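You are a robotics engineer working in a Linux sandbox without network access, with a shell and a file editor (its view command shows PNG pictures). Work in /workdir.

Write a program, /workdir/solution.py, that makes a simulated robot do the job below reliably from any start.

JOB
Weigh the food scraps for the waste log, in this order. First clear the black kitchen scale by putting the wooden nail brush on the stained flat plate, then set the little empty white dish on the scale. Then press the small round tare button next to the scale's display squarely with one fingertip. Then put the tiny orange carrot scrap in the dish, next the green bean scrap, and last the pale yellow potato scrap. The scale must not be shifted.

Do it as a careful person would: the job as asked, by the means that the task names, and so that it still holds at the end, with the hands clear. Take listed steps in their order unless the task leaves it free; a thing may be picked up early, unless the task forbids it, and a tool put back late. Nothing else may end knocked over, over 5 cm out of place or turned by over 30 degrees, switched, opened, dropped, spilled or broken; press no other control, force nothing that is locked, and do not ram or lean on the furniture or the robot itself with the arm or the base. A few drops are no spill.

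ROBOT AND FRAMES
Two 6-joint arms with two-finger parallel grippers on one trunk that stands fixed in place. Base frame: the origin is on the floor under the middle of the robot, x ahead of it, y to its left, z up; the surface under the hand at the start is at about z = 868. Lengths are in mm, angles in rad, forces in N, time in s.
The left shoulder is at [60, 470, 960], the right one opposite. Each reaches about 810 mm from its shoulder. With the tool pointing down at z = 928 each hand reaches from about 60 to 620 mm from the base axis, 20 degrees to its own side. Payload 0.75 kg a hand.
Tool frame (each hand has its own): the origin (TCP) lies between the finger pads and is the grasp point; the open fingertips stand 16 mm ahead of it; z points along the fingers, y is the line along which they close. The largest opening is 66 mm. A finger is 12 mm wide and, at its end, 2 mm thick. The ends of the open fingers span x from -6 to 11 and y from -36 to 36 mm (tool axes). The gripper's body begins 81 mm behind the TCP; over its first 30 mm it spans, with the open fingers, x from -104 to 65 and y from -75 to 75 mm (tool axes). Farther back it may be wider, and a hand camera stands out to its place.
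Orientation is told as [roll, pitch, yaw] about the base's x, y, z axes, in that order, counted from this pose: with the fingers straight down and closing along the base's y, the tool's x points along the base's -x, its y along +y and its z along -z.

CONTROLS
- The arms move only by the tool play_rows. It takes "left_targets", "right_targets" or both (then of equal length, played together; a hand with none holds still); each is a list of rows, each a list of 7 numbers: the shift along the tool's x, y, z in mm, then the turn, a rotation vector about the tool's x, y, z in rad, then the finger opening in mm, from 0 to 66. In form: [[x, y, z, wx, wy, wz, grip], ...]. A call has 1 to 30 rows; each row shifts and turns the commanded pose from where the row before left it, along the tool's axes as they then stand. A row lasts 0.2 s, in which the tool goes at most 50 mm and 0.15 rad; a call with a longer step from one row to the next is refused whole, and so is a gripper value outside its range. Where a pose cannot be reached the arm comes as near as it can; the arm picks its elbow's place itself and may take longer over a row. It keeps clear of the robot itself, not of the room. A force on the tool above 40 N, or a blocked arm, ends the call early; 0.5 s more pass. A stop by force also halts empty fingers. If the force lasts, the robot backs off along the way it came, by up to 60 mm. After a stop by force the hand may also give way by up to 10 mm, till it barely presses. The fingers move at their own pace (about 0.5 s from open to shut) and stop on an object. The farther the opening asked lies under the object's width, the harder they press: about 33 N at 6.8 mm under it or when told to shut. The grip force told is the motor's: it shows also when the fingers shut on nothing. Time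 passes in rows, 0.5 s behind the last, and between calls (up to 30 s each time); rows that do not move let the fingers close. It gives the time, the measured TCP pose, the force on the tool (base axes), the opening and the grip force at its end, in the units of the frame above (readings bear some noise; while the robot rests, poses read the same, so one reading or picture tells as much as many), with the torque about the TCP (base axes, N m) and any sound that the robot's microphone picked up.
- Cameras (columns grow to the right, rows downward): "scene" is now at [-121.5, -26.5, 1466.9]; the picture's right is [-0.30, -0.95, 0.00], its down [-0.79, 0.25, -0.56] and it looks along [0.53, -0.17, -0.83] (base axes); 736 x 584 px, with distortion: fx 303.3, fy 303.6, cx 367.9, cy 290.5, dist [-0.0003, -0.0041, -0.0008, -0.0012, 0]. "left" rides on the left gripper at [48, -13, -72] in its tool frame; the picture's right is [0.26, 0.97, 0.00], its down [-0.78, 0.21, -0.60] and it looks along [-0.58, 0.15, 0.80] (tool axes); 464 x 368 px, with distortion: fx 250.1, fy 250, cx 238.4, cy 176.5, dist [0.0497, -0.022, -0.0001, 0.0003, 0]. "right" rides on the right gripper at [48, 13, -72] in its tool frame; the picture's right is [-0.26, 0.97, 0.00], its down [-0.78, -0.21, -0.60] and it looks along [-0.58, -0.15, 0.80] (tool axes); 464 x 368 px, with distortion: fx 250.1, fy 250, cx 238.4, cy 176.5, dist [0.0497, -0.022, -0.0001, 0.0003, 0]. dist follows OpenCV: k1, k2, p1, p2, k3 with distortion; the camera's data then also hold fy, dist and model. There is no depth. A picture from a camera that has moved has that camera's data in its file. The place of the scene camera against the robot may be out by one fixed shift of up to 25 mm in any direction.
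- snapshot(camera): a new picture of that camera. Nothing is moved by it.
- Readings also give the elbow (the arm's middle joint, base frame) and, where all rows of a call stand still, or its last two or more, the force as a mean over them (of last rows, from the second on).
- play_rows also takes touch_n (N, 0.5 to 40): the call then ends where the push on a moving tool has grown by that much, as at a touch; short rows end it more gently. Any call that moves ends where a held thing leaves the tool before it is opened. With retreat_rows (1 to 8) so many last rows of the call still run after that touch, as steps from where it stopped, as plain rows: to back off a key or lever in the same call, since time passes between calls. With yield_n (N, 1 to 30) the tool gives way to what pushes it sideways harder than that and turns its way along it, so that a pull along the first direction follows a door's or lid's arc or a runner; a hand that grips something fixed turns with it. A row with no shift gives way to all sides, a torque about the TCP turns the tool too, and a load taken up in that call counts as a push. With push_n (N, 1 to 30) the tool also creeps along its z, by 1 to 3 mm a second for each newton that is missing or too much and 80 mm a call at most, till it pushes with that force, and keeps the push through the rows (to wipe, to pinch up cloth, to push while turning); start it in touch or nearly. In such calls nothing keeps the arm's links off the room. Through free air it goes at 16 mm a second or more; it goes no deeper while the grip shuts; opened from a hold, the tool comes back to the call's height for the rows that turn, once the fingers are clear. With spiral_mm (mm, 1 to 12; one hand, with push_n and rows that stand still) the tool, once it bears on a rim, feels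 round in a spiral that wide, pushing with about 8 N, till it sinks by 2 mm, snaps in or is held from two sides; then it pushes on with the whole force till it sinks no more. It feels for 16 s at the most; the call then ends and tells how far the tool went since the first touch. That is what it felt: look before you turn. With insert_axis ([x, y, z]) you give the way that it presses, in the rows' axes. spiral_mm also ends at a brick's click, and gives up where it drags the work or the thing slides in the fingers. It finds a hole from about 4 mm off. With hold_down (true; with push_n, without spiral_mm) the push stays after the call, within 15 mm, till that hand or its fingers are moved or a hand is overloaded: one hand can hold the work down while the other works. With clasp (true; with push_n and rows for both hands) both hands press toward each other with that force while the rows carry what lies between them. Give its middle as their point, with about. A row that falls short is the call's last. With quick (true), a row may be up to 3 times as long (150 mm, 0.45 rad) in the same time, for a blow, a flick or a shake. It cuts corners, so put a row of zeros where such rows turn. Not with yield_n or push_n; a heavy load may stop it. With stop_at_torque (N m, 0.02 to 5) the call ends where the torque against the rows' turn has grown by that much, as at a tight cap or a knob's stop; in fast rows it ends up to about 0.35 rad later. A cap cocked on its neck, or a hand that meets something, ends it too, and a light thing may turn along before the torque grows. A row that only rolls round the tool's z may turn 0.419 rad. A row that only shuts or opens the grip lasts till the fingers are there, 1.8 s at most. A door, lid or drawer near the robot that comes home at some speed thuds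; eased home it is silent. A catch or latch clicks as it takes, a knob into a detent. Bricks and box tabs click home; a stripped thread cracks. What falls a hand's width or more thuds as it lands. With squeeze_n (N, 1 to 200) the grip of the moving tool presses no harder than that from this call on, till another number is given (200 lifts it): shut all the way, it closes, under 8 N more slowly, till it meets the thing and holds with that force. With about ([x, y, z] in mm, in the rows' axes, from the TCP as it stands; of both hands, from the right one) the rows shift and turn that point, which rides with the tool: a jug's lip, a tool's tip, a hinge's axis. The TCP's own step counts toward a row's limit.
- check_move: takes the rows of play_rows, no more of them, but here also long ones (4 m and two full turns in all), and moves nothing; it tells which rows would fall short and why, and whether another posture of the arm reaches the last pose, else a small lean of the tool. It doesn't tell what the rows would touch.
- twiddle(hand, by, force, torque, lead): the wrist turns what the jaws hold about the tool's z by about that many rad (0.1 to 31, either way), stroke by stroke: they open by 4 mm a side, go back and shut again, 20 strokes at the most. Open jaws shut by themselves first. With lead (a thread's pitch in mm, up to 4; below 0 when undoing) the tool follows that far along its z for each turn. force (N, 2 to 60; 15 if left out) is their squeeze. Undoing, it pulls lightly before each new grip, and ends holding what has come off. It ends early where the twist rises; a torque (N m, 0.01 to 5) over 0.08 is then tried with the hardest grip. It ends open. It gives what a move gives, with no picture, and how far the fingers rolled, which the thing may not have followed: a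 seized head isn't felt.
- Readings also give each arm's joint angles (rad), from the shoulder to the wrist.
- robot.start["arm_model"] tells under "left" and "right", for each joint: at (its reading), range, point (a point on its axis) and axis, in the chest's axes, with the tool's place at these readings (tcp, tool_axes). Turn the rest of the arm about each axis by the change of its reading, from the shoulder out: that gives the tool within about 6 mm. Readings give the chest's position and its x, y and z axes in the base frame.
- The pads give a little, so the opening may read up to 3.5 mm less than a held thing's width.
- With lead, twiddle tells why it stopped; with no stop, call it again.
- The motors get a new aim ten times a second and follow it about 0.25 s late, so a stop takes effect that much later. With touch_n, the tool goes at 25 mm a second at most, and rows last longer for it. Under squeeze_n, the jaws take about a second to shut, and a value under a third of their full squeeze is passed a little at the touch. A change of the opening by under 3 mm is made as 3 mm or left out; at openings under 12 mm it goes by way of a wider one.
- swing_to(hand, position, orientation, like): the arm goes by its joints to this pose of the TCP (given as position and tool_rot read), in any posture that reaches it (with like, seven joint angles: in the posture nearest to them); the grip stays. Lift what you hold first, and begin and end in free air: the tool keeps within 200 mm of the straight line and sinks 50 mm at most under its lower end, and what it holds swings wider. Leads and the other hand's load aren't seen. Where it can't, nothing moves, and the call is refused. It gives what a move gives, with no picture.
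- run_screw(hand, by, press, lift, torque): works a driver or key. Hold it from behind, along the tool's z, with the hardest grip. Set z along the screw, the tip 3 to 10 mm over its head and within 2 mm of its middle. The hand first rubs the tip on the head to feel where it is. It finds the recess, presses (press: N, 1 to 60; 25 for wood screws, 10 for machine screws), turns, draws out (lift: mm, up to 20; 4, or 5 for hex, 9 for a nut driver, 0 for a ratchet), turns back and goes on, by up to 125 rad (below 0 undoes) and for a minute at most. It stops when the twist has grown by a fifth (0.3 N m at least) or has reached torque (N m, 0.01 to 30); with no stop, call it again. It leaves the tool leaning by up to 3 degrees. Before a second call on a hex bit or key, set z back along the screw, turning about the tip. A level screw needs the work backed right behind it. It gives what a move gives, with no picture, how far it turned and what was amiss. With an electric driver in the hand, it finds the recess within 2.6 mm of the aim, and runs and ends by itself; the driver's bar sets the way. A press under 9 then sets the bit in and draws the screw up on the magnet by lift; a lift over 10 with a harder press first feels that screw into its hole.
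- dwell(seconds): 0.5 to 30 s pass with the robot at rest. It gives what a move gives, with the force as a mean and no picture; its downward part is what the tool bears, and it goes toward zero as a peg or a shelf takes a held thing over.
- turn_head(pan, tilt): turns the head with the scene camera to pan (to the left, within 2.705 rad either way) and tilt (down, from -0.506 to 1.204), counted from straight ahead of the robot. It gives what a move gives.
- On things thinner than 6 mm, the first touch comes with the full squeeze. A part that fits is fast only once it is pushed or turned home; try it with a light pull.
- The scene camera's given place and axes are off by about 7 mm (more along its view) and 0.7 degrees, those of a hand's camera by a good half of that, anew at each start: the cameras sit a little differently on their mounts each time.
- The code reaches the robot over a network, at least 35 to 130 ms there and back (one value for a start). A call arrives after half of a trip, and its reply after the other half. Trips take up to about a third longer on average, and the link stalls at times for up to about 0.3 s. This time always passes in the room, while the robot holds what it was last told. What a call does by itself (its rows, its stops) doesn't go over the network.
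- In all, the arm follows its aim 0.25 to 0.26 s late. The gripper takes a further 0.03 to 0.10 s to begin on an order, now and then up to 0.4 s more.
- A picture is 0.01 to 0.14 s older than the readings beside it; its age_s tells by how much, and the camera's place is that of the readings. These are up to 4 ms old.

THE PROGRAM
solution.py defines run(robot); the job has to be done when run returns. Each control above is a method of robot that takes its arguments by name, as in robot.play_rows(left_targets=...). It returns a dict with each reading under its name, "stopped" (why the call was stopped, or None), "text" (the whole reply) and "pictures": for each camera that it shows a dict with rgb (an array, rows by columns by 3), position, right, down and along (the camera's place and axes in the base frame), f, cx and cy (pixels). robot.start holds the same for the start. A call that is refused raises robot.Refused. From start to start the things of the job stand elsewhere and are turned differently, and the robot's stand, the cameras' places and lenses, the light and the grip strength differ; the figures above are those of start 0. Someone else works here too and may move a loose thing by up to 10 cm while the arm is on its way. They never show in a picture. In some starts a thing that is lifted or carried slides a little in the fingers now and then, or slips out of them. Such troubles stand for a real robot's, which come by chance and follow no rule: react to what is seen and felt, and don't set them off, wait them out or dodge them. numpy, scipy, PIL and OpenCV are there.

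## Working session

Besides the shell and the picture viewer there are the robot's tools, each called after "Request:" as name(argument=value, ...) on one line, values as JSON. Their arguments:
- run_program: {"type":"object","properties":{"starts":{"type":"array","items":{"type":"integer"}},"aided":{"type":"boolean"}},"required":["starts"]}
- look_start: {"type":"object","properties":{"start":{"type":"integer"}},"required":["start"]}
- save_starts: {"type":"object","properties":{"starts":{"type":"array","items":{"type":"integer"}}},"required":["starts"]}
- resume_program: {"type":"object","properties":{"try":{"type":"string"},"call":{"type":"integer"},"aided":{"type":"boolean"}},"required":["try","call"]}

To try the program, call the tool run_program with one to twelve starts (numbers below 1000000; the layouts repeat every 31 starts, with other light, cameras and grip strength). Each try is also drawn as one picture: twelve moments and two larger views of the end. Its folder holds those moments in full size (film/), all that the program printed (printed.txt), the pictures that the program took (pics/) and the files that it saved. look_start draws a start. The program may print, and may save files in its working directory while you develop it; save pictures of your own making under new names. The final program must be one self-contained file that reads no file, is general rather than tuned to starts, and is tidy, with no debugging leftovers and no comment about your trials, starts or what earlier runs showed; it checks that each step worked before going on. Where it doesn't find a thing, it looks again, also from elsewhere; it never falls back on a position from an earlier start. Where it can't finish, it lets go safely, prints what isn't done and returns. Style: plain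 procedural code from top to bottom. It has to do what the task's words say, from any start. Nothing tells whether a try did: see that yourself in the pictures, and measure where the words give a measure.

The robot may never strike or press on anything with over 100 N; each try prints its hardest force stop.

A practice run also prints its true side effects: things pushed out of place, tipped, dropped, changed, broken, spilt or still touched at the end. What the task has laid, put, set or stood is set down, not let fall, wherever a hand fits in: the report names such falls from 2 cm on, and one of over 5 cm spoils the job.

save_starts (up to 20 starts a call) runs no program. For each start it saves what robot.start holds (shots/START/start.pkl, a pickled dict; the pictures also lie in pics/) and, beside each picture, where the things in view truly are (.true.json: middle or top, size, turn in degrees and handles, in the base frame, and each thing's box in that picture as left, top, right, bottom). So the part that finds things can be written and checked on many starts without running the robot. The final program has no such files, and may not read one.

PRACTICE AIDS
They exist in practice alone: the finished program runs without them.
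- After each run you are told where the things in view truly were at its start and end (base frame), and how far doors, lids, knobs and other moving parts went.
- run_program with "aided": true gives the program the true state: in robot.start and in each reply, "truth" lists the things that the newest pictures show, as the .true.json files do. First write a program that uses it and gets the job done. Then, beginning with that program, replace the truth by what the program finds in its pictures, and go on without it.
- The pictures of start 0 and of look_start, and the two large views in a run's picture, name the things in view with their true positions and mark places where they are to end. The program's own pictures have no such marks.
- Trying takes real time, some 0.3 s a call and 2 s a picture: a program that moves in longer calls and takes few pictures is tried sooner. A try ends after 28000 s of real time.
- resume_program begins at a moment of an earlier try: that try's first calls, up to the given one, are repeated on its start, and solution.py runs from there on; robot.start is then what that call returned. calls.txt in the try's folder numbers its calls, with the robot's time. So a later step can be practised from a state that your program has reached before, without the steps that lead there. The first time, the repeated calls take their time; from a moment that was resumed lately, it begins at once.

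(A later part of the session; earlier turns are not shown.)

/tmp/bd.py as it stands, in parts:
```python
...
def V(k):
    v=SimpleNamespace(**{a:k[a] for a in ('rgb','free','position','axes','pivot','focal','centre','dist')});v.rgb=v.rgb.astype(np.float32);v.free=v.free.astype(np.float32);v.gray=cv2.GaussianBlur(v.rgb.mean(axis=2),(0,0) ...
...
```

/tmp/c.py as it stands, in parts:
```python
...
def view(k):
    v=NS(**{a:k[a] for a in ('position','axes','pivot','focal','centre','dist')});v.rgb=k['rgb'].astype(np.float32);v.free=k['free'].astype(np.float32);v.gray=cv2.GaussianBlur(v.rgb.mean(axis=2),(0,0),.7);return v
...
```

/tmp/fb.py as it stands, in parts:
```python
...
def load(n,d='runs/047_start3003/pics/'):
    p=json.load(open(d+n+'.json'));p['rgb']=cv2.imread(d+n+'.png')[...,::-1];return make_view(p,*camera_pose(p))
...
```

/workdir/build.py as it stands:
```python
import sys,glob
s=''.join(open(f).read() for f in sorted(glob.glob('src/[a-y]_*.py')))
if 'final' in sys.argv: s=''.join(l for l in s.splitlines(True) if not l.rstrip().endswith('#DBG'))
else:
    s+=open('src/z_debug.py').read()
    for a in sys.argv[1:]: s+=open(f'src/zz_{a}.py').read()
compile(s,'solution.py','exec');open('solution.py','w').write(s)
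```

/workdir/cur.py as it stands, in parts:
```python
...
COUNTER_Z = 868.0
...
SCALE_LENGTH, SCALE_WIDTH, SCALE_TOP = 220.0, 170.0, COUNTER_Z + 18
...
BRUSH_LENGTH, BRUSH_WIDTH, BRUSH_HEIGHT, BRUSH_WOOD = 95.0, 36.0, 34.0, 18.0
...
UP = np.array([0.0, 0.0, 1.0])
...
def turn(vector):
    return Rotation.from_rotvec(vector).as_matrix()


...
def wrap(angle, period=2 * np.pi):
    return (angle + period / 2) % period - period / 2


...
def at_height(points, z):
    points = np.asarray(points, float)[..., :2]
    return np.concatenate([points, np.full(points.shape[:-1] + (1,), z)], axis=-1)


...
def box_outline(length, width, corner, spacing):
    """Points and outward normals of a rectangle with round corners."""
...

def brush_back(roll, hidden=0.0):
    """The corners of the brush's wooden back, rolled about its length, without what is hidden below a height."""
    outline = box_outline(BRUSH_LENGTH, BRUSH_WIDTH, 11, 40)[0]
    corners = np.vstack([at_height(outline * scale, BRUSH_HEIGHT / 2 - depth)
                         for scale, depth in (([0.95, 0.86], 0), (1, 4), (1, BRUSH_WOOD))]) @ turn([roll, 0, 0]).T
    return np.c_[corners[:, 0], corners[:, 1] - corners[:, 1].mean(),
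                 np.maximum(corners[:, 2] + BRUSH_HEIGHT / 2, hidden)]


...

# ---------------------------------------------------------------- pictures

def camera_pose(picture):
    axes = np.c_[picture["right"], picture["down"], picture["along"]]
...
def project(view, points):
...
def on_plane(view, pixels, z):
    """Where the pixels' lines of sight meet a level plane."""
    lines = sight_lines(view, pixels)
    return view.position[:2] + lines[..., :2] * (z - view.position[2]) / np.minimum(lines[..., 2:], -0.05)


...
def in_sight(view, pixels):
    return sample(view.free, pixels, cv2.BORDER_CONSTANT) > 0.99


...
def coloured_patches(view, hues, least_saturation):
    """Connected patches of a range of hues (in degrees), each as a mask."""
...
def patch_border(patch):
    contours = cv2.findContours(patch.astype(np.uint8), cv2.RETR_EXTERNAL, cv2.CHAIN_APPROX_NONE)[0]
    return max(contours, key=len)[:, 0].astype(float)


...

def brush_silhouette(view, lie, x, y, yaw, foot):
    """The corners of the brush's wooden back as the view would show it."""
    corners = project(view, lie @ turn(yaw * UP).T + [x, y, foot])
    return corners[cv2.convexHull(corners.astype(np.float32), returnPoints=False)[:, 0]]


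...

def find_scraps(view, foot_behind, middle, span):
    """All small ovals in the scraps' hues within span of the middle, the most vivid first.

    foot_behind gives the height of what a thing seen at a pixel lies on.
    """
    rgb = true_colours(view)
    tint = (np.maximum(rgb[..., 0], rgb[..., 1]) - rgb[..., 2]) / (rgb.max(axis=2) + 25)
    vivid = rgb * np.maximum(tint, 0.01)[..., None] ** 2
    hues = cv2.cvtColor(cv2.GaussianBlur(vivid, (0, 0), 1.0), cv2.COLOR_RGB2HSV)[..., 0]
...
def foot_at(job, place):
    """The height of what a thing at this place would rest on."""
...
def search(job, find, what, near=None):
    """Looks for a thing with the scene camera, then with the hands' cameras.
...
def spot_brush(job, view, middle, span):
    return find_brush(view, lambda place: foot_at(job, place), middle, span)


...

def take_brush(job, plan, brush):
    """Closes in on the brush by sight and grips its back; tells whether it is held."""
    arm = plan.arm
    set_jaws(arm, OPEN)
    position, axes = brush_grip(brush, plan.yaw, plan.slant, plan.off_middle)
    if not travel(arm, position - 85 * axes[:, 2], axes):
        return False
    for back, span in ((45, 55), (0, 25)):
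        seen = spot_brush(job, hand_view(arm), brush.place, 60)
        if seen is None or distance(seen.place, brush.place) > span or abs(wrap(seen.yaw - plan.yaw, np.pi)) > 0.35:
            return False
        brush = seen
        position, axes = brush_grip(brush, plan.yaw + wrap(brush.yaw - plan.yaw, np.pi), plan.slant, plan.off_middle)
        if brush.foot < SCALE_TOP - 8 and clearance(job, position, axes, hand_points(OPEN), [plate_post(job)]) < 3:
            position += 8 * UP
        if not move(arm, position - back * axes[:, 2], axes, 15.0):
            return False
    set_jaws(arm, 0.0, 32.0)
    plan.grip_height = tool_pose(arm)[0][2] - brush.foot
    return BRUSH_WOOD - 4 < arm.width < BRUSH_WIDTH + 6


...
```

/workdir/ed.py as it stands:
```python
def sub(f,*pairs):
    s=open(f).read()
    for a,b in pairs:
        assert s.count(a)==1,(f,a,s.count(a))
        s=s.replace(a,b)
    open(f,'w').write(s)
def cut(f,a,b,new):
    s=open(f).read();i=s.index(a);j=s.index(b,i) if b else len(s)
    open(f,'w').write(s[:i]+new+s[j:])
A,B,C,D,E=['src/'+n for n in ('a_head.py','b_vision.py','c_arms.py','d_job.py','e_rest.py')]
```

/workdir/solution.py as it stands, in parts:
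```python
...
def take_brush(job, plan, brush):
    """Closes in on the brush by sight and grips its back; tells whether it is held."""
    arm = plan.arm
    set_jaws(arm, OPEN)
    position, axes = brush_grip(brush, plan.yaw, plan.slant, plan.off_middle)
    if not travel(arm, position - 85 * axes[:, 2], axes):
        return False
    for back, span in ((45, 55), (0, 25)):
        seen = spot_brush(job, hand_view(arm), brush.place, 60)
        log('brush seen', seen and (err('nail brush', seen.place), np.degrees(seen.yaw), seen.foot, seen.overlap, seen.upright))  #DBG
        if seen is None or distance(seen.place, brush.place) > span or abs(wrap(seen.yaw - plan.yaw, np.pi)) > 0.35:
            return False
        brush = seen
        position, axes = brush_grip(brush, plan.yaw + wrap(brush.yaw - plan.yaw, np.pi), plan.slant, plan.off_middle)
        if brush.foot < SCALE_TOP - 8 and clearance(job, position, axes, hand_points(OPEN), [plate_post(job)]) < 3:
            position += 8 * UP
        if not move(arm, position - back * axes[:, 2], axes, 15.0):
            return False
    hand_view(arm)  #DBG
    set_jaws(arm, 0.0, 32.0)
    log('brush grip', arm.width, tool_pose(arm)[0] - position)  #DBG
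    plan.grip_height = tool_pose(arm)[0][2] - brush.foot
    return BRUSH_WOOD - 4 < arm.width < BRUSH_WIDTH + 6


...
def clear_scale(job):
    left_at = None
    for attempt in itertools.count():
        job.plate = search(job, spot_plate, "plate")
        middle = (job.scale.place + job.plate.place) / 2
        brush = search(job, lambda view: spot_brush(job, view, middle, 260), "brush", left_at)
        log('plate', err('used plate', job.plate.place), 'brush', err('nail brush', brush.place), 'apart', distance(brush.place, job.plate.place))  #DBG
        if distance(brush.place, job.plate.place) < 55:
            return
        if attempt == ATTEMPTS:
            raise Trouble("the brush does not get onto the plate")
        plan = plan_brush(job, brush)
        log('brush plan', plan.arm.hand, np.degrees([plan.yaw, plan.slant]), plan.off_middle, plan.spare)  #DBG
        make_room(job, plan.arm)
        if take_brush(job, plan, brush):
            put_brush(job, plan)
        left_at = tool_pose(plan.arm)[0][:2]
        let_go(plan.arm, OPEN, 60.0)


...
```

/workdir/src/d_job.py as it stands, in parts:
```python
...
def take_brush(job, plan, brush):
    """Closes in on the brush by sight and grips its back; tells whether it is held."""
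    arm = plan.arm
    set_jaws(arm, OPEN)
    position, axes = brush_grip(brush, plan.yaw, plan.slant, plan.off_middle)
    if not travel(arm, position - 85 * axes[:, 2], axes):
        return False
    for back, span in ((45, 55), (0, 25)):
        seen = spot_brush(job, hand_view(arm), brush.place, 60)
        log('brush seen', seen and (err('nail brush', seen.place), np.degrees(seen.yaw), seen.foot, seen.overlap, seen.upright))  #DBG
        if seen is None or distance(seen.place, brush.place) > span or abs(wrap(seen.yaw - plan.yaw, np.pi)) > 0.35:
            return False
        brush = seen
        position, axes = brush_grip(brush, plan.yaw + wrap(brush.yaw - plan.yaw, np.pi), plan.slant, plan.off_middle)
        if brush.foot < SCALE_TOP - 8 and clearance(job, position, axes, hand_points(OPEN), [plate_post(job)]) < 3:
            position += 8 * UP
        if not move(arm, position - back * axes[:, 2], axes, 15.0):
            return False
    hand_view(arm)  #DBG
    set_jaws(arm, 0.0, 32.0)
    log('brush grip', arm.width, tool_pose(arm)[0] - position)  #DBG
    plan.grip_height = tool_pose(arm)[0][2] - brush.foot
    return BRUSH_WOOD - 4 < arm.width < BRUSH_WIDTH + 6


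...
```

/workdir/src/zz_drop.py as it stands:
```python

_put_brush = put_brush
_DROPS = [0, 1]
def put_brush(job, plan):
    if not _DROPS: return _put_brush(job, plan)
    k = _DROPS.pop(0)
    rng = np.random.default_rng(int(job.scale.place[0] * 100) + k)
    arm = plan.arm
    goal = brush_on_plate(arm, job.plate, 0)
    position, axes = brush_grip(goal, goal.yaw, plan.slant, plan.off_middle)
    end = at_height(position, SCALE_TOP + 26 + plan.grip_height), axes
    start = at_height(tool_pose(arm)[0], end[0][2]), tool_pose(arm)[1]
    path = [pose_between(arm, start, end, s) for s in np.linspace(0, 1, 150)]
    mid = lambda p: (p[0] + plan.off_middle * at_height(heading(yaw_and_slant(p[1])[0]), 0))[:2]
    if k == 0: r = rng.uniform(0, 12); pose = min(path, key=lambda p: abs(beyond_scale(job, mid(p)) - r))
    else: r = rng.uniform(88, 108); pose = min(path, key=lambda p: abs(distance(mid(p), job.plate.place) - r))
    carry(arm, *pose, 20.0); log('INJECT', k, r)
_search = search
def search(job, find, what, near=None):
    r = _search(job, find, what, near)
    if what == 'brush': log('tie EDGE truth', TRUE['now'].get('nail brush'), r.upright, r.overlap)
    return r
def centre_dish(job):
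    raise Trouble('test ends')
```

```bash
cd /workdir && for s in 3003 3001 3006 3007 3009; do echo == $s; grep "^0" runs/048_start$s/log.txt | grep -v "mount\|adopt\|scale \[" | sed 's/tie EDGE truth/TRUTH/; s/  */ /g' | cut -c3-150 | head -44; done
```

```text
== 3003
#16 39s TRUTH [300.0, 41.0, 903.0] tilt 0 z [886.0, 920.0] True 0.89 
#16 39s plate e[0.8 0.1] brush e[0.3 1.7] apart 305.08 
#16 39s brush plan left [-94.3 30. ] 4 11.88 
#18 46s brush seen (e[-6.6 0.1] 85.55 885.85 0.96 True) 
#20 48s brush seen (e[-7.6 -0.3] 85.87 886.45 0.97 True) 
#23 52s brush grip 34.90 [-0.1 -1.1 -0.9] 
#25 56s INJECT 0 5.53 
#31 68s TRUTH [459.0, 60.0, 885.0] tilt 77 z [864.0, 907.0] True 0.63 
#31 68s plate e[ 1.1 -0. ] brush e[15. 3.9] apart 132.36 
#31 68s brush plan left [-79.6 30. ] 4 11.64 
#34 76s brush seen None 
#38 84s TRUTH [459.0, 60.0, 885.0] tilt 77 z [864.0, 907.0] False 0.72 
#38 84s plate e[1.2 0. ] brush e[3.1 2. ] apart 144.33 
#38 84s brush plan left [-78. 30.] 4 11.56 
#41 92s brush seen (e[-7.2 30. ] 103.69 886.00 0.96 False) 
#43 94s brush seen (e[-6.9 20.7] 103.37 877.63 0.91 False) 
#46 98s brush grip 33.00 [ 1. -2.4 0.2] 
#48 102s INJECT 1 92.67 
#54 113s TRUTH [503.0, 74.0, 886.0] tilt 90 z [868.0, 904.0] True 0.65 
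#54 113s plate e[ 0.7 -0.2] brush e[13. -2.8] apart 131.29 
== 3001
#16 38s TRUTH [395.0, -25.0, 903.0] tilt 0 z [886.0, 920.0] True 0.97 
#16 38s plate e[-3.2 -0.4] brush e[ 3.2 -0. ] apart 264.00 
#16 38s brush plan left [-90.1 40. ] 10 0.41 
#18 45s brush seen (e[ 3. -0.1] 91.10 887.96 0.95 True) 
#20 47s brush seen (e[1. 0.1] 91.45 888.79 0.96 True) 
#23 51s brush grip 35.00 [ 0.9 -1.9 1.4] 
#25 55s play left 10 [473.1 -1.5 941. ] [0. 0. 0.] [-6.1, 5.7, -3.1] 0.00 stopped in row 7 (left hand): the held thing left the tool; the commanded 
#25 55s INJECT 0 6.72 
#31 66s TRUTH [436.0, -16.0, 903.0] tilt 0 z [886.0, 920.0] True 0.94 
#31 66s plate e[-3.2 -0.8] brush e[1.6 0.3] apart 223.70 
#31 66s brush plan left [-83.6 40. ] 10 0.14 
#33 73s brush seen (e[3.6 0.8] 99.13 887.82 0.95 True) 
#35 75s brush seen (e[1.5 0.3] 99.47 888.42 0.96 True) 
#38 79s brush grip 35.00 [-0.5 -3. 1.7] 
#40 83s INJECT 1 99.20 
#46 94s TRUTH [509.0, -5.0, 885.0] tilt 180 z [868.0, 902.0] False 0.75 
#46 94s plate e[-3.3 -0.5] brush e[-37.7 -3.3] apart 189.73 
#46 94s brush plan left [-87.7 40. ] 10 0.39 
#48 102s brush seen None 
#52 110s TRUTH [509.0, -5.0, 885.0] tilt 180 z [868.0, 902.0] False 0.78 
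#52 110s plate e[-3.5 -0.6] brush e[-37.8 -3. ] apart 189.55 
#52 110s brush plan left [-86.4 40. ] 10 0.52 
#54 118s brush seen None 
#58 126s TRUTH [509.0, -5.0, 885.0] tilt 180 z [868.0, 902.0] False 0.76 
#58 126s plate e[-3.5 -0.8] brush e[-37.8 -3. ] apart 189.45 
#58 126s brush plan left [-87.1 40. ] 10 0.34 
#60 133s brush seen None 
#64 142s TRUTH [509.0, -5.0, 885.0] tilt 180 z [868.0, 902.0] False 0.75 
#64 142s plate e[-3.9 -0.7] brush e[-37.7 -3.3] apart 189.16 
#64 142s brush plan left [-87.7 40. ] 10 0.74 
#66 149s brush seen None 
#70 158s TRUTH [509.0, -5.0, 885.0] tilt 180 z [868.0, 902.0] False 0.74 
#70 158s plate e[-3.5 -0.8] brush e[-37.9 -3.2] apart 189.59 
#70 158s brush plan left [-87.1 40. ] 10 0.44 
#72 165s brush seen None 
#76 174s TRUTH [509.0, -5.0, 885.0] tilt 180 z [868.0, 902.0] False 0.78 
#76 174s plate e[-3.1 -0.9] brush e[-37.6 -3.1] apart 189.55 
#76 174s brush plan left [-86. 40.] 10 0.05 
#78 181s brush seen None 
#82 190s TRUTH [509.0, -5.0, 885.0] tilt 180 z [868.0, 902.0] False 0.74 
#82 190s plate e[-2.8 -0.6] brush e[-37.7 -2.6] apart 189.87 
== 3006
#16 40s TRUTH [320.0, -8.0, 903.0] tilt 0 z [886.0, 920.0] True 0.93 
#16 40s plate e[-4. -1.2] brush e[-4.5 -1.6] apart 232.62 
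#16 40s brush plan left [-76.4 30. ] 4 4.71 
#18 46s brush seen (e[ 3.2 -1.4] 103.74 887.36 0.97 True) 
#20 49s brush seen (e[ 2.7 -1.6] 103.46 887.26 0.98 True) 
#23 52s brush grip 35.00 [ 1.8 -1.7 1.5] 
#25 57s INJECT 0 11.22 
#31 69s TRUTH [429.0, 8.0, 892.0] tilt 53 z [865.0, 918.0] False 0.87 
#31 69s plate e[-2.8 -1.3] brush e[-18.4 -3.5] apart 137.70 
#31 69s brush plan left [-76.9 30. ] 4 3.75 
#33 75s brush seen (e[ 1.9 11.6] 100.11 888.57 0.94 False) 
#35 78s brush seen (e[ 8.1 -6.7] 100.40 864.01 0.88 True) 
#38 82s brush grip 44.20 [ 2.4 -3. 5.5] 
#45 96s TRUTH [434.0, 7.0, 885.0] tilt 0 z [868.0, 902.0] True 0.83 
#45 96s plate e[-3.5 -1.7] brush e[-22.1 -3.7] apart 139.84 
#45 96s brush plan left [-79.2 30. ] 4 1.82 
#47 102s brush seen (e[ 3.5 -3.1] 103.97 867.19 0.98 True) 
#49 105s brush seen (e[ 2. -1.3] 104.25 868.37 0.98 True) 
#52 109s brush grip 35.00 [ 1.1 -1.6 2.3] 
#54 113s INJECT 1 93.49 
#60 124s TRUTH [439.0, 9.0, 886.0] tilt 90 z [868.0, 904.0] True 0.79 
#60 124s plate e[-1.2 -0.7] brush e[-28.5 -7.4] apart 148.13 
#60 124s brush plan left [-75.3 35. ] 4 15.80 
#62 131s brush seen (e[ 0.8 -5. ] 104.32 866.66 0.97 False) 
#64 134s brush seen (e[-5. 5.3] 104.29 873.06 0.97 False) 
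#67 138s brush grip 33.00 [ 0.4 -2.3 -0.7] 
#70 143s plate again ([-4.2 -1.5] 0.79 0.79) 
#82 154s touch left at 919.9 in 919.31 885.31 steps [ 0.4 0.1 0.2 -0. -0. 0.3 -0. -0.1] trail 20.01 push 10.20 7.30 
#90 166s TRUTH [560.0, 21.0, 892.0] tilt 90 z [874.0, 910.0] True 0.85 
#90 166s plate e[-3.5 -1.3] brush e[-17.4 -9.9] apart 18.12 
== 3007
#16 33s TRUTH [342.0, -137.0, 903.0] tilt 0 z [886.0, 920.0] True 0.96 
#16 33s plate e[3.3 0.1] brush e[ 8.6 -1.1] apart 292.84 
#16 33s brush plan right [95.3 35. ] 4 11.12 
#18 41s brush seen (e[ 4.9 -1.1] 93.77 889.72 0.97 True) 
#20 43s brush seen (e[ 4.3 -1.7] 93.19 889.63 0.96 True) 
#23 47s brush grip 35.10 [ 0.5 -0.5 -1.4] 
#26 52s INJECT 0 11.66 
#32 63s TRUTH [466.0, -131.0, 885.0] tilt 77 z [864.0, 907.0] False 0.80 
#32 63s plate e[2.8 0.2] brush e[12.5 -1.8] apart 164.35 
#32 63s brush plan right [78.2 35. ] 4 11.49 
#35 71s brush seen (e[ 9.5 -13.3] 79.84 876.73 0.95 False) 
#37 73s brush seen (e[ 6.3 -22. ] 79.23 877.28 0.90 False) 
#40 76s brush grip 33.10 [-0.7 -1. -3.3] 
#43 82s INJECT 1 98.97 
#49 92s TRUTH [562.0, -122.0, 903.0] tilt 112 z [870.0, 935.0] True 0.62 
#49 92s plate e[0.3 0.8] brush e[14.2 -3.1] apart 64.15 
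#49 92s brush plan right [76. 35.] 4 13.23 
#52 100s brush seen (e[18.5 15. ] 50.64 865.11 0.91 False) 
#58 114s TRUTH [562.0, -122.0, 903.0] tilt 112 z [870.0, 935.0] False 0.74 
#58 114s plate e[0.8 0.7] brush e[29.2 -1.5] apart 49.74 
== 3009
#16 38s TRUTH [379.0, -49.0, 903.0] tilt 0 z [886.0, 920.0] True 0.96 
#16 38s plate e[-2. 3.] brush e[0.3 2.1] apart 264.08 
#16 38s brush plan right [78.3 40. ] 14 4.12 
#18 45s brush seen (e[ 5.2 -0.7] 78.00 891.08 0.96 True) 
#20 47s brush seen (e[ 4.3 -1.3] 77.85 890.55 0.97 True) 
#23 51s brush grip 35.20 [1.7 0.4 0.6] 
#25 55s INJECT 0 3.19 
#31 65s TRUTH [521.0, -64.0, 885.0] tilt 180 z [868.0, 902.0] False 0.66 
#31 65s plate e[-0.3 3.1] brush e[-24.9 1.3] apart 148.67 
#31 65s brush plan right [104.5 40. ] 14 2.71 
#34 74s brush seen (e[ 7.9 14.4] 101.70 861.00 0.65 True) 
#36 76s brush seen (e[3.2 7.9] 101.70 861.00 0.63 True) 
#39 81s brush grip 35.20 [0.6 2. 3.5] 
#41 85s INJECT 1 104.68 
#48 98s TRUTH [532.0, -57.0, 885.0] tilt 180 z [868.0, 902.0] True 0.69 
#48 98s plate e[0.6 2.7] brush e[-16.8 1.5] apart 138.40 
#48 98s brush plan right [97.6 40. ] 18 2.21 
#51 106s brush seen None 
#56 117s TRUTH [532.0, -57.0, 885.0] tilt 180 z [868.0, 902.0] True 0.70 
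#56 117s plate e[0.7 2.4] brush e[-16.4 1.9] apart 138.09 
#56 117s brush plan right [97.6 40. ] 18 2.29 
#59 126s brush seen None 
#64 137s TRUTH [532.0, -57.0, 885.0] tilt 180 z [868.0, 902.0] True 0.70 
#64 137s plate e[0.8 2.6] brush e[-15.5 2.4] apart 137.28 
#64 137s brush plan right [98. 40.] 18 2.10 
#67 146s brush seen (e[ 7.5 11.2] 90.81 861.00 0.62 True) 
#69 148s brush seen (e[5.7 9.2] 91.14 861.00 0.66 True) 
#72 152s brush grip 27.20 [ 2.6 4.4 14. ] 
#75 158s plate again ([ 2.9 -5.3] 0.79 0.79) 
#92 173s touch right at 920.5 in 934.01 900.01 steps [1.3 1.6 1.4 1.5 2.1 0.5 0.3 0.1] trail 11.49 push 5.70 5.80 
#100 186s TRUTH [625.0, -68.0, 894.0] tilt 176 z [874.0, 914.0] False 0.67 
#100 186s plate e[-3.7 2.5] brush e[-29.7 2.5] apart 59.29 
#100 186s brush plan right [50.1 40. ] 18 3.95 
#103 194s brush seen (e[16.1 4.3] 36.25 861.00 0.69 True) 
#105 196s brush seen (e[11.8 0.2] 35.86 861.00 0.71 True) 
#108 201s brush grip 35.20 [1.1 0. 0.4] 
#111 204s plate again ([-0.2 0.1] 0.80 0.80) 
#134 224s touch right at 896.6 in 920.41 886.41 steps [0.5 0.6 1.2 0.2 1.2 0.2 0.1 0.2] trail 13.43 push 9.40 7.30 
#142 236s TRUTH [633.0, -71.0, 893.0] tilt 178 z [874.0, 912.0] True 0.62 
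#142 236s plate e[-1.5 2.7] brush e[-14.9 4.8] apart 38.80 
```

```bash
cd /workdir && cat > /tmp/b4.py <<'EOF'
import pickle,sys,cv2,numpy as np
sys.path.insert(0,'/workdir');sys.path.insert(0,'/tmp')
from cur import *
from bd import V
T=[];S=[]
for run in sys.argv[1:]:
    K=pickle.load(open(f'runs/{run}/kept.pkl','rb'));seen=set()
    for i,k in enumerate(K):
        t=k['truth'].get('nail brush')
        if not t or t['tilt']<20 or k['fn'] not in('take_brush','search'): continue
        key=(k['cam']=='scene',tuple(t['centre']))
        if key in seen: continue
        seen.add(key);v=V(k);im=k['rgb'][...,::-1].copy()
        P=coloured_patches(v,(16,50),0.27)
        if k['cam']=='scene':
            x,y=project(v,np.array(t['centre'])-k['offset']).astype(int);im=cv2.resize(im[y-25:y+25,x-38:x+38],(304,200),interpolation=cv2.INTER_CUBIC)
            for p in P: cv2.drawContours(im,cv2.findContours(cv2.resize(p[y-25:y+25,x-38:x+38].astype(np.uint8),(304,200),interpolation=cv2.INTER_NEAREST),0,1)[0],-1,(255,0,255),1)
            cv2.putText(im,f"{run[9:]} {i} t{t['tilt']}",(3,195),0,0.5,(0,0,255),1);S.append(im)
        else:
            for p in P: cv2.drawContours(im,cv2.findContours(p.astype(np.uint8),0,1)[0],-1,(255,0,255),1)
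            im=im[:200,80:384].copy();cv2.putText(im,f"{run[9:]} {i} t{t['tilt']}",(3,195),0,0.5,(0,0,255),1);T.append(im)
A=T+S
while len(A)%5: A.append(A[0]*0)
cv2.imwrite('v/a.png',np.vstack([np.hstack(A[i:i+5]) for i in range(0,len(A),5)]))
EOF
python3 /tmp/b4.py 048_start3003 048_start3001 048_start3006 048_start3007 048_start3009
```

```text
(no output)
```

View /workdir/v/a.png

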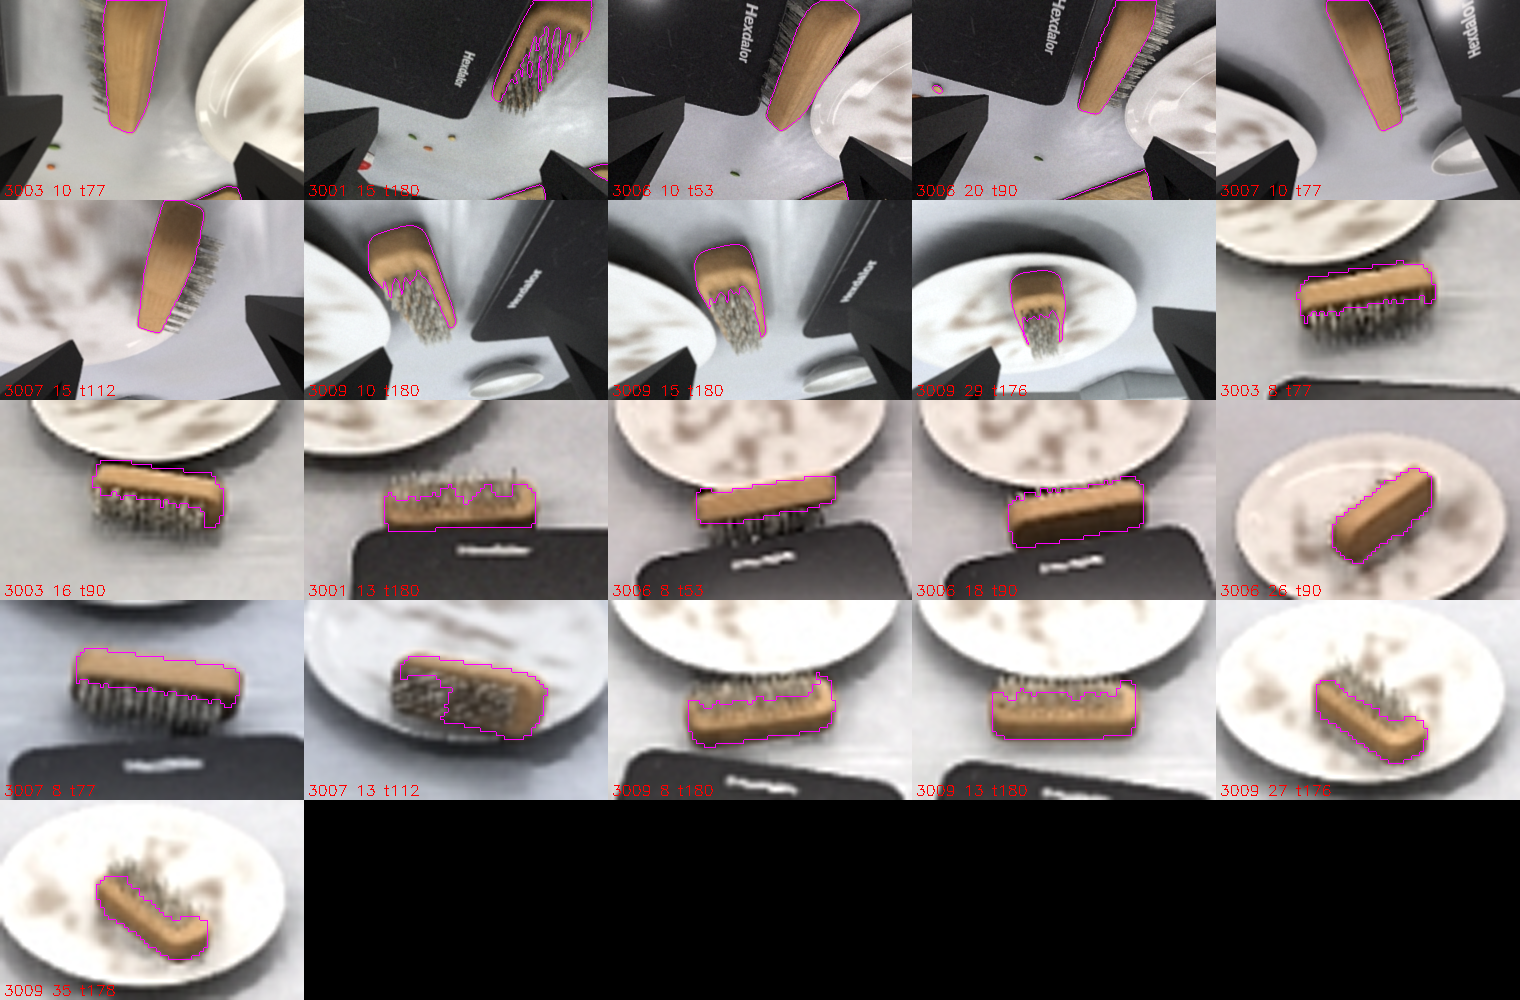

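```bash
cd /workdir && cat > /tmp/e6.py <<'EOF'
from ed import *
cut(A,'\n\ndef brush_back(roll','\n\n# ---------------------------------------------------------------- pictures','''
# The corners of the brush's wooden back and of its bristles, counted from the middle of the wood.
BRUSH_BACK, BRUSH_BRISTLES = (
    np.vstack([at_height(box_outline(BRUSH_LENGTH, BRUSH_WIDTH, 11, 40)[0] * scale, BRUSH_WOOD / 2 - depth)
               for scale, depth in rings])
    for rings in ((([0.95, 0.86], 0), (1, 4), (1, BRUSH_WOOD)), ((0.82, BRUSH_WOOD), (0.85, BRUSH_HEIGHT))))
''')
cut(B,'def brush_silhouette','def find_scraps','''def silhouette(view, corners):
    pixels = project(view, corners)
    return pixels[cv2.convexHull(pixels.astype(np.float32), returnPoints=False)[:, 0]]


def beyond_silhouette(hull, pixels):
    edges = np.roll(hull, -1, axis=0) - hull
    normals = np.c_[edges[:, 1], -edges[:, 0]] / (np.linalg.norm(edges, axis=1, keepdims=True) + 1e-9)
    return (pixels @ normals.T - (hull * normals).sum(axis=1)).max(axis=1)


def fit_brush(view, patch, foot, roll):
    """Fits the brush, rolled so far about its length, to a wood-coloured patch; None if they do not match."""
    back, bristles = (part @ turn([roll, 0, 0]).T for part in (BRUSH_BACK, BRUSH_BRISTLES))
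    height = -min(back[:, 2].min(), bristles[:, 2].min())
    border = patch_border(patch)
    middle = at_height(on_plane(view, border.mean(axis=0), foot + height), foot + height)
    _, sides, angle = cv2.minAreaRect(on_plane(view, border, foot + height).astype(np.float32))
    border = border[in_sight(SimpleNamespace(free=cv2.erode(view.free, np.ones((3, 3)))), border)]
    if not 55 < max(sides) < 400 or len(border) < 30:
        return None
    yaw = np.radians(angle) + (np.pi / 2 if sides[1] > sides[0] else 0)
    hiding = (view.position - middle) @ turn(yaw * UP) @ turn([roll, 0, 0])[:, 2] < 0
    pixel = np.linalg.norm(middle - view.position) / view.focal[0]

    def hulls(v):
        return [silhouette(view, part @ turn(v[3] * UP).T + v[:3]) for part in (back, bristles)[:1 + hiding]]

    def misses(v):
        off, *off_bristles = (beyond_silhouette(hull, border) for hull in hulls(v))
        room = np.maximum(off_bristles[0], 0) if hiding else np.inf
        return np.r_[np.clip(off, -room, room) * pixel, [v[2] - middle[2]] * (4 if roll == 0 else 12)]

    best = least_squares(misses, [*middle, yaw], loss="soft_l1", x_scale=[1, 1, 1, 0.03], max_nfev=40).x
    wood, *hidden = (cv2.fillConvexPoly(np.zeros(patch.shape, np.uint8), np.round(hull).astype(np.int32), 1) > 0
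                     for hull in hulls(best))
    weight = (view.free > 0) * (1 - 0.8 * hidden[0] if hiding else 1)
    overlap = weight[wood & patch].sum() / weight[wood | patch].sum()
    if overlap < 0.62 or (wood & patch).sum() < 0.35 * cv2.contourArea(hulls(best)[0].astype(np.float32)):
        return None
    if abs(best[2] - middle[2]) > 22:
        return None
    return SimpleNamespace(place=best[:2], yaw=best[3], foot=max(best[2] - height, COUNTER_Z - 7), roll=roll,
                           overlap=overlap)


def find_brush(view, foot_at, middle, span):
    """The brush within span of the middle, or None; foot_at gives what it would lie on.

    It stands on its bristles unless it has toppled after a slip.
    """
    fits = []
    for patch in coloured_patches(view, (16, 50), 0.27):
        place = on_plane(view, patch_border(patch).mean(axis=0), SCALE_TOP + BRUSH_WOOD)
        if (np.abs(place - middle) < span).all():
            fits += [fit_brush(view, patch, foot_at(place), k * np.pi / 4) for k in range(8)]
    return max(filter(None, fits), key=lambda fit: fit.overlap + 0.1 * (fit.roll == 0), default=None)


''')
sub(D,('seen.upright))  #DBG','round(np.degrees(seen.roll))))  #DBG'))
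sub('src/zz_drop.py',('r.upright','round(np.degrees(r.roll))'))
EOF
PYTHONPATH=.:$PYTHONPATH python3 /tmp/e6.py && python3 build.py final && cp solution.py cur.py && awk 'length>120' solution.py
cat > /tmp/b5.py <<'EOF'
import pickle,sys,cv2,glob,numpy as np,re,time
sys.path.insert(0,'/workdir');sys.path.insert(0,'/tmp')
from cur import *
from bd import V
np.set_printoptions(precision=0,suppress=True,linewidth=200)
A=[]
for f in sorted(sum([glob.glob(f'runs/{a}*/kept.pkl') for a in sys.argv[1:]],[])):
    K=pickle.load(open(f,'rb'));m=re.search(r'scale \[(.*?)\] (\S+)',open(f.replace('kept.pkl','log.txt')).read())
    job=SimpleNamespace(scale=SimpleNamespace(place=np.array(m[1].split(),float),yaw=np.radians(float(m[2]))),plate=None);seen={}
    for i,k in enumerate(K):
        t=k['truth'].get('nail brush')
        if not t or t['tilt']<8 or k['fn'] not in('take_brush','search'): continue
        key=(k['cam']=='scene',tuple(t['centre']));seen[key]=seen.get(key,0)+1
        if seen[key]>(1 if key[0] else 2): continue
        v=V(k);place=np.array(t['centre'][:2])-k['offset'][:2]
        job.plate=SimpleNamespace(place=np.array(k['truth']['used plate']['centre'][:2])-k['offset'][:2])
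        t0=time.process_time();n=spot_brush(job,v,*((place,60) if k['cam']!='scene' else ((job.scale.place+job.plate.place)/2,260)));t0=time.process_time()-t0
        print(f.split('/')[1][9:],i,k['cam'],'tilt',t['tilt'],'z',t['centre'][2],'->',n and '%s yaw %.0f foot %.0f roll %.0f ov %.2f'%(n.place-place,np.degrees(wrap(n.yaw-np.radians(t.get('turn',t.get('yaw',0))),np.pi)),n.foot,np.degrees(n.roll),n.overlap),'%.1fs'%t0)
print(t)
EOF
python3 /tmp/b5.py 048
```

```text
Traceback (most recent call last):
  File "/tmp/e6.py", line 2, in <module>
    cut(A,'\n\ndef brush_back(roll','\n\n# ---------------------------------------------------------------- pictures','''
    ~~~^^^^^^^^^^^^^^^^^^^^^^^^^^^^^^^^^^^^^^^^^^^^^^^^^^^^^^^^^^^^^^^^^^^^^^^^^^^^^^^^^^^^^^^^^^^^^^^^^^^^^^^^^^^^^^^^^^
  File "/workdir/ed.py", line 8, in cut
    s=open(f).read();i=s.index(a);j=s.index(b,i) if b else len(s)
                                    ~~~~~~~^^^^^
ValueError: substring not found
Traceback (most recent call last):
  File "/tmp/b5.py", line 18, in <module>
    print(f.split('/')[1][9:],i,k['cam'],'tilt',t['tilt'],'z',t['centre'][2],'->',n and '%s yaw %.0f foot %.0f roll %.0f ov %.2f'%(n.place-place,np.degrees(wrap(n.yaw-np.radians(t.get('turn',t.get('yaw',0))),np.pi)),n.foot,np.degrees(n.roll),n.overlap),'%.1fs'%t0)
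                                                                                                                                                                                                                                          ^^^^^^
AttributeError: 'types.SimpleNamespace' object has no attribute 'roll'
```

```bash
cd /workdir; ls; cat /tmp/e6.py; tail -30 src/a_head.py
```

```text
brief.py
build.py
crop.py
cur.py
dump.py
dump2.py
ed.py
fd.py
final_v1.py
final_v2.py
final_v3.py
final_v4.py
final_v5.py
fing.py
geo.py
jl.py
jl2.py
jl3.py
kin.py
lag.py
lib0.py
me.py
mont.py
mounts.pkl
pics
pinches.py
pnp.py
runs
screen.py
sheet.py
sheet2.py
shots
show.py
solution.py
src
src_old1
src_old2
src_old3
src_old4
src_old5
src_old6
src_old7
start0
t1.py
t_dark.py
t_mount.py
t_mount2.py
t_reg.py
t_sc.py
t_scene.py
t_text.py
t_under.py
t_under2.py
tb.py
trials.py
tv.py
v
wb.py
wfit.py
from ed import *
cut(A,'\n\ndef brush_back(roll','\n\n# ---------------------------------------------------------------- pictures','''
# The corners of the brush's wooden back and of its bristles, counted from the middle of the wood.
BRUSH_BACK, BRUSH_BRISTLES = (
    np.vstack([at_height(box_outline(BRUSH_LENGTH, BRUSH_WIDTH, 11, 40)[0] * scale, BRUSH_WOOD / 2 - depth)
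               for scale, depth in rings])
    for rings in ((([0.95, 0.86], 0), (1, 4), (1, BRUSH_WOOD)), ((0.82, BRUSH_WOOD), (0.85, BRUSH_HEIGHT))))
''')
cut(B,'def brush_silhouette','def find_scraps','''def silhouette(view, corners):
    pixels = project(view, corners)
    return pixels[cv2.convexHull(pixels.astype(np.float32), returnPoints=False)[:, 0]]


def beyond_silhouette(hull, pixels):
    edges = np.roll(hull, -1, axis=0) - hull
    normals = np.c_[edges[:, 1], -edges[:, 0]] / (np.linalg.norm(edges, axis=1, keepdims=True) + 1e-9)
    return (pixels @ normals.T - (hull * normals).sum(axis=1)).max(axis=1)


def fit_brush(view, patch, foot, roll):
    """Fits the brush, rolled so far about its length, to a wood-coloured patch; None if they do not match."""
    back, bristles = (part @ turn([roll, 0, 0]).T for part in (BRUSH_BACK, BRUSH_BRISTLES))
    height = -min(back[:, 2].min(), bristles[:, 2].min())
    border = patch_border(patch)
    middle = at_height(on_plane(view, border.mean(axis=0), foot + height), foot + height)
    _, sides, angle = cv2.minAreaRect(on_plane(view, border, foot + height).astype(np.float32))
    border = border[in_sight(SimpleNamespace(free=cv2.erode(view.free, np.ones((3, 3)))), border)]
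    if not 55 < max(sides) < 400 or len(border) < 30:
        return None
    yaw = np.radians(angle) + (np.pi / 2 if sides[1] > sides[0] else 0)
    hiding = (view.position - middle) @ turn(yaw * UP) @ turn([roll, 0, 0])[:, 2] < 0
    pixel = np.linalg.norm(middle - view.position) / view.focal[0]

    def hulls(v):
        return [silhouette(view, part @ turn(v[3] * UP).T + v[:3]) for part in (back, bristles)[:1 + hiding]]

    def misses(v):
        off, *off_bristles = (beyond_silhouette(hull, border) for hull in hulls(v))
        room = np.maximum(off_bristles[0], 0) if hiding else np.inf
        return np.r_[np.clip(off, -room, room) * pixel, [v[2] - middle[2]] * (4 if roll == 0 else 12)]

    best = least_squares(misses, [*middle, yaw], loss="soft_l1", x_scale=[1, 1, 1, 0.03], max_nfev=40).x
    wood, *hidden = (cv2.fillConvexPoly(np.zeros(patch.shape, np.uint8), np.round(hull).astype(np.int32), 1) > 0
                     for hull in hulls(best))
    weight = (view.free > 0) * (1 - 0.8 * hidden[0] if hiding else 1)
    overlap = weight[wood & patch].sum() / weight[wood | patch].sum()
    if overlap < 0.62 or (wood & patch).sum() < 0.35 * cv2.contourArea(hulls(best)[0].astype(np.float32)):
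        return None
    if abs(best[2] - middle[2]) > 22:
        return None
    return SimpleNamespace(place=best[:2], yaw=best[3], foot=max(best[2] - height, COUNTER_Z - 7), roll=roll,
                           overlap=overlap)


def find_brush(view, foot_at, middle, span):
    """The brush within span of the middle, or None; foot_at gives what it would lie on.

    It stands on its bristles unless it has toppled after a slip.
    """
    fits = []
    for patch in coloured_patches(view, (16, 50), 0.27):
        place = on_plane(view, patch_border(patch).mean(axis=0), SCALE_TOP + BRUSH_WOOD)
        if (np.abs(place - middle) < span).all():
            fits += [fit_brush(view, patch, foot_at(place), k * np.pi / 4) for k in range(8)]
    return max(filter(None, fits), key=lambda fit: fit.overlap + 0.1 * (fit.roll == 0), default=None)


''')
sub(D,('seen.upright))  #DBG','round(np.degrees(seen.roll))))  #DBG'))
sub('src/zz_drop.py',('r.upright','round(np.degrees(r.roll))'))
    return np.vstack(points), np.vstack(normals)


def make_shape(outline, height, outside, wall=0.0):
    """An outline at a height over its foot; outside is +1 if it is brighter around it, else -1.

    Where an upright wall under it faces the camera, the outline shows that much lower.
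    """
    return SimpleNamespace(points=outline[0], normals=outline[1], height=height, outside=outside, wall=wall)


SCALE = make_shape(box_outline(SCALE_LENGTH, SCALE_WIDTH, 20, 6), SCALE_TOP - COUNTER_Z, 1, wall=14.0)
DISH = make_shape(circle_outline(DISH_RADIUS), DISH_HEIGHT, -1)
PLATE = make_shape(circle_outline(PLATE_RADIUS), PLATE_HEIGHT, -1)
DISPLAY = make_shape(box_outline(*DISPLAY_SIZE, 0.5, 2), 0.0, -1)


def brush_back(roll, hidden=0.0):
    """The corners of the brush's wooden back, rolled about its length, without what is hidden below a height."""
    outline = box_outline(BRUSH_LENGTH, BRUSH_WIDTH, 11, 40)[0]
    corners = np.vstack([at_height(outline * scale, BRUSH_HEIGHT / 2 - depth)
                         for scale, depth in (([0.95, 0.86], 0), (1, 4), (1, BRUSH_WOOD))]) @ turn([roll, 0, 0]).T
    return np.c_[corners[:, 0], corners[:, 1] - corners[:, 1].mean(),
                 np.maximum(corners[:, 2] + BRUSH_HEIGHT / 2, hidden)]


# The brush stands on its bristles. After a slip it may lie on a side, and they may hide its lower part.
BRUSH_LIES = [brush_back(0.0), brush_back(np.pi / 2), brush_back(np.pi / 2, 28.0)]
```

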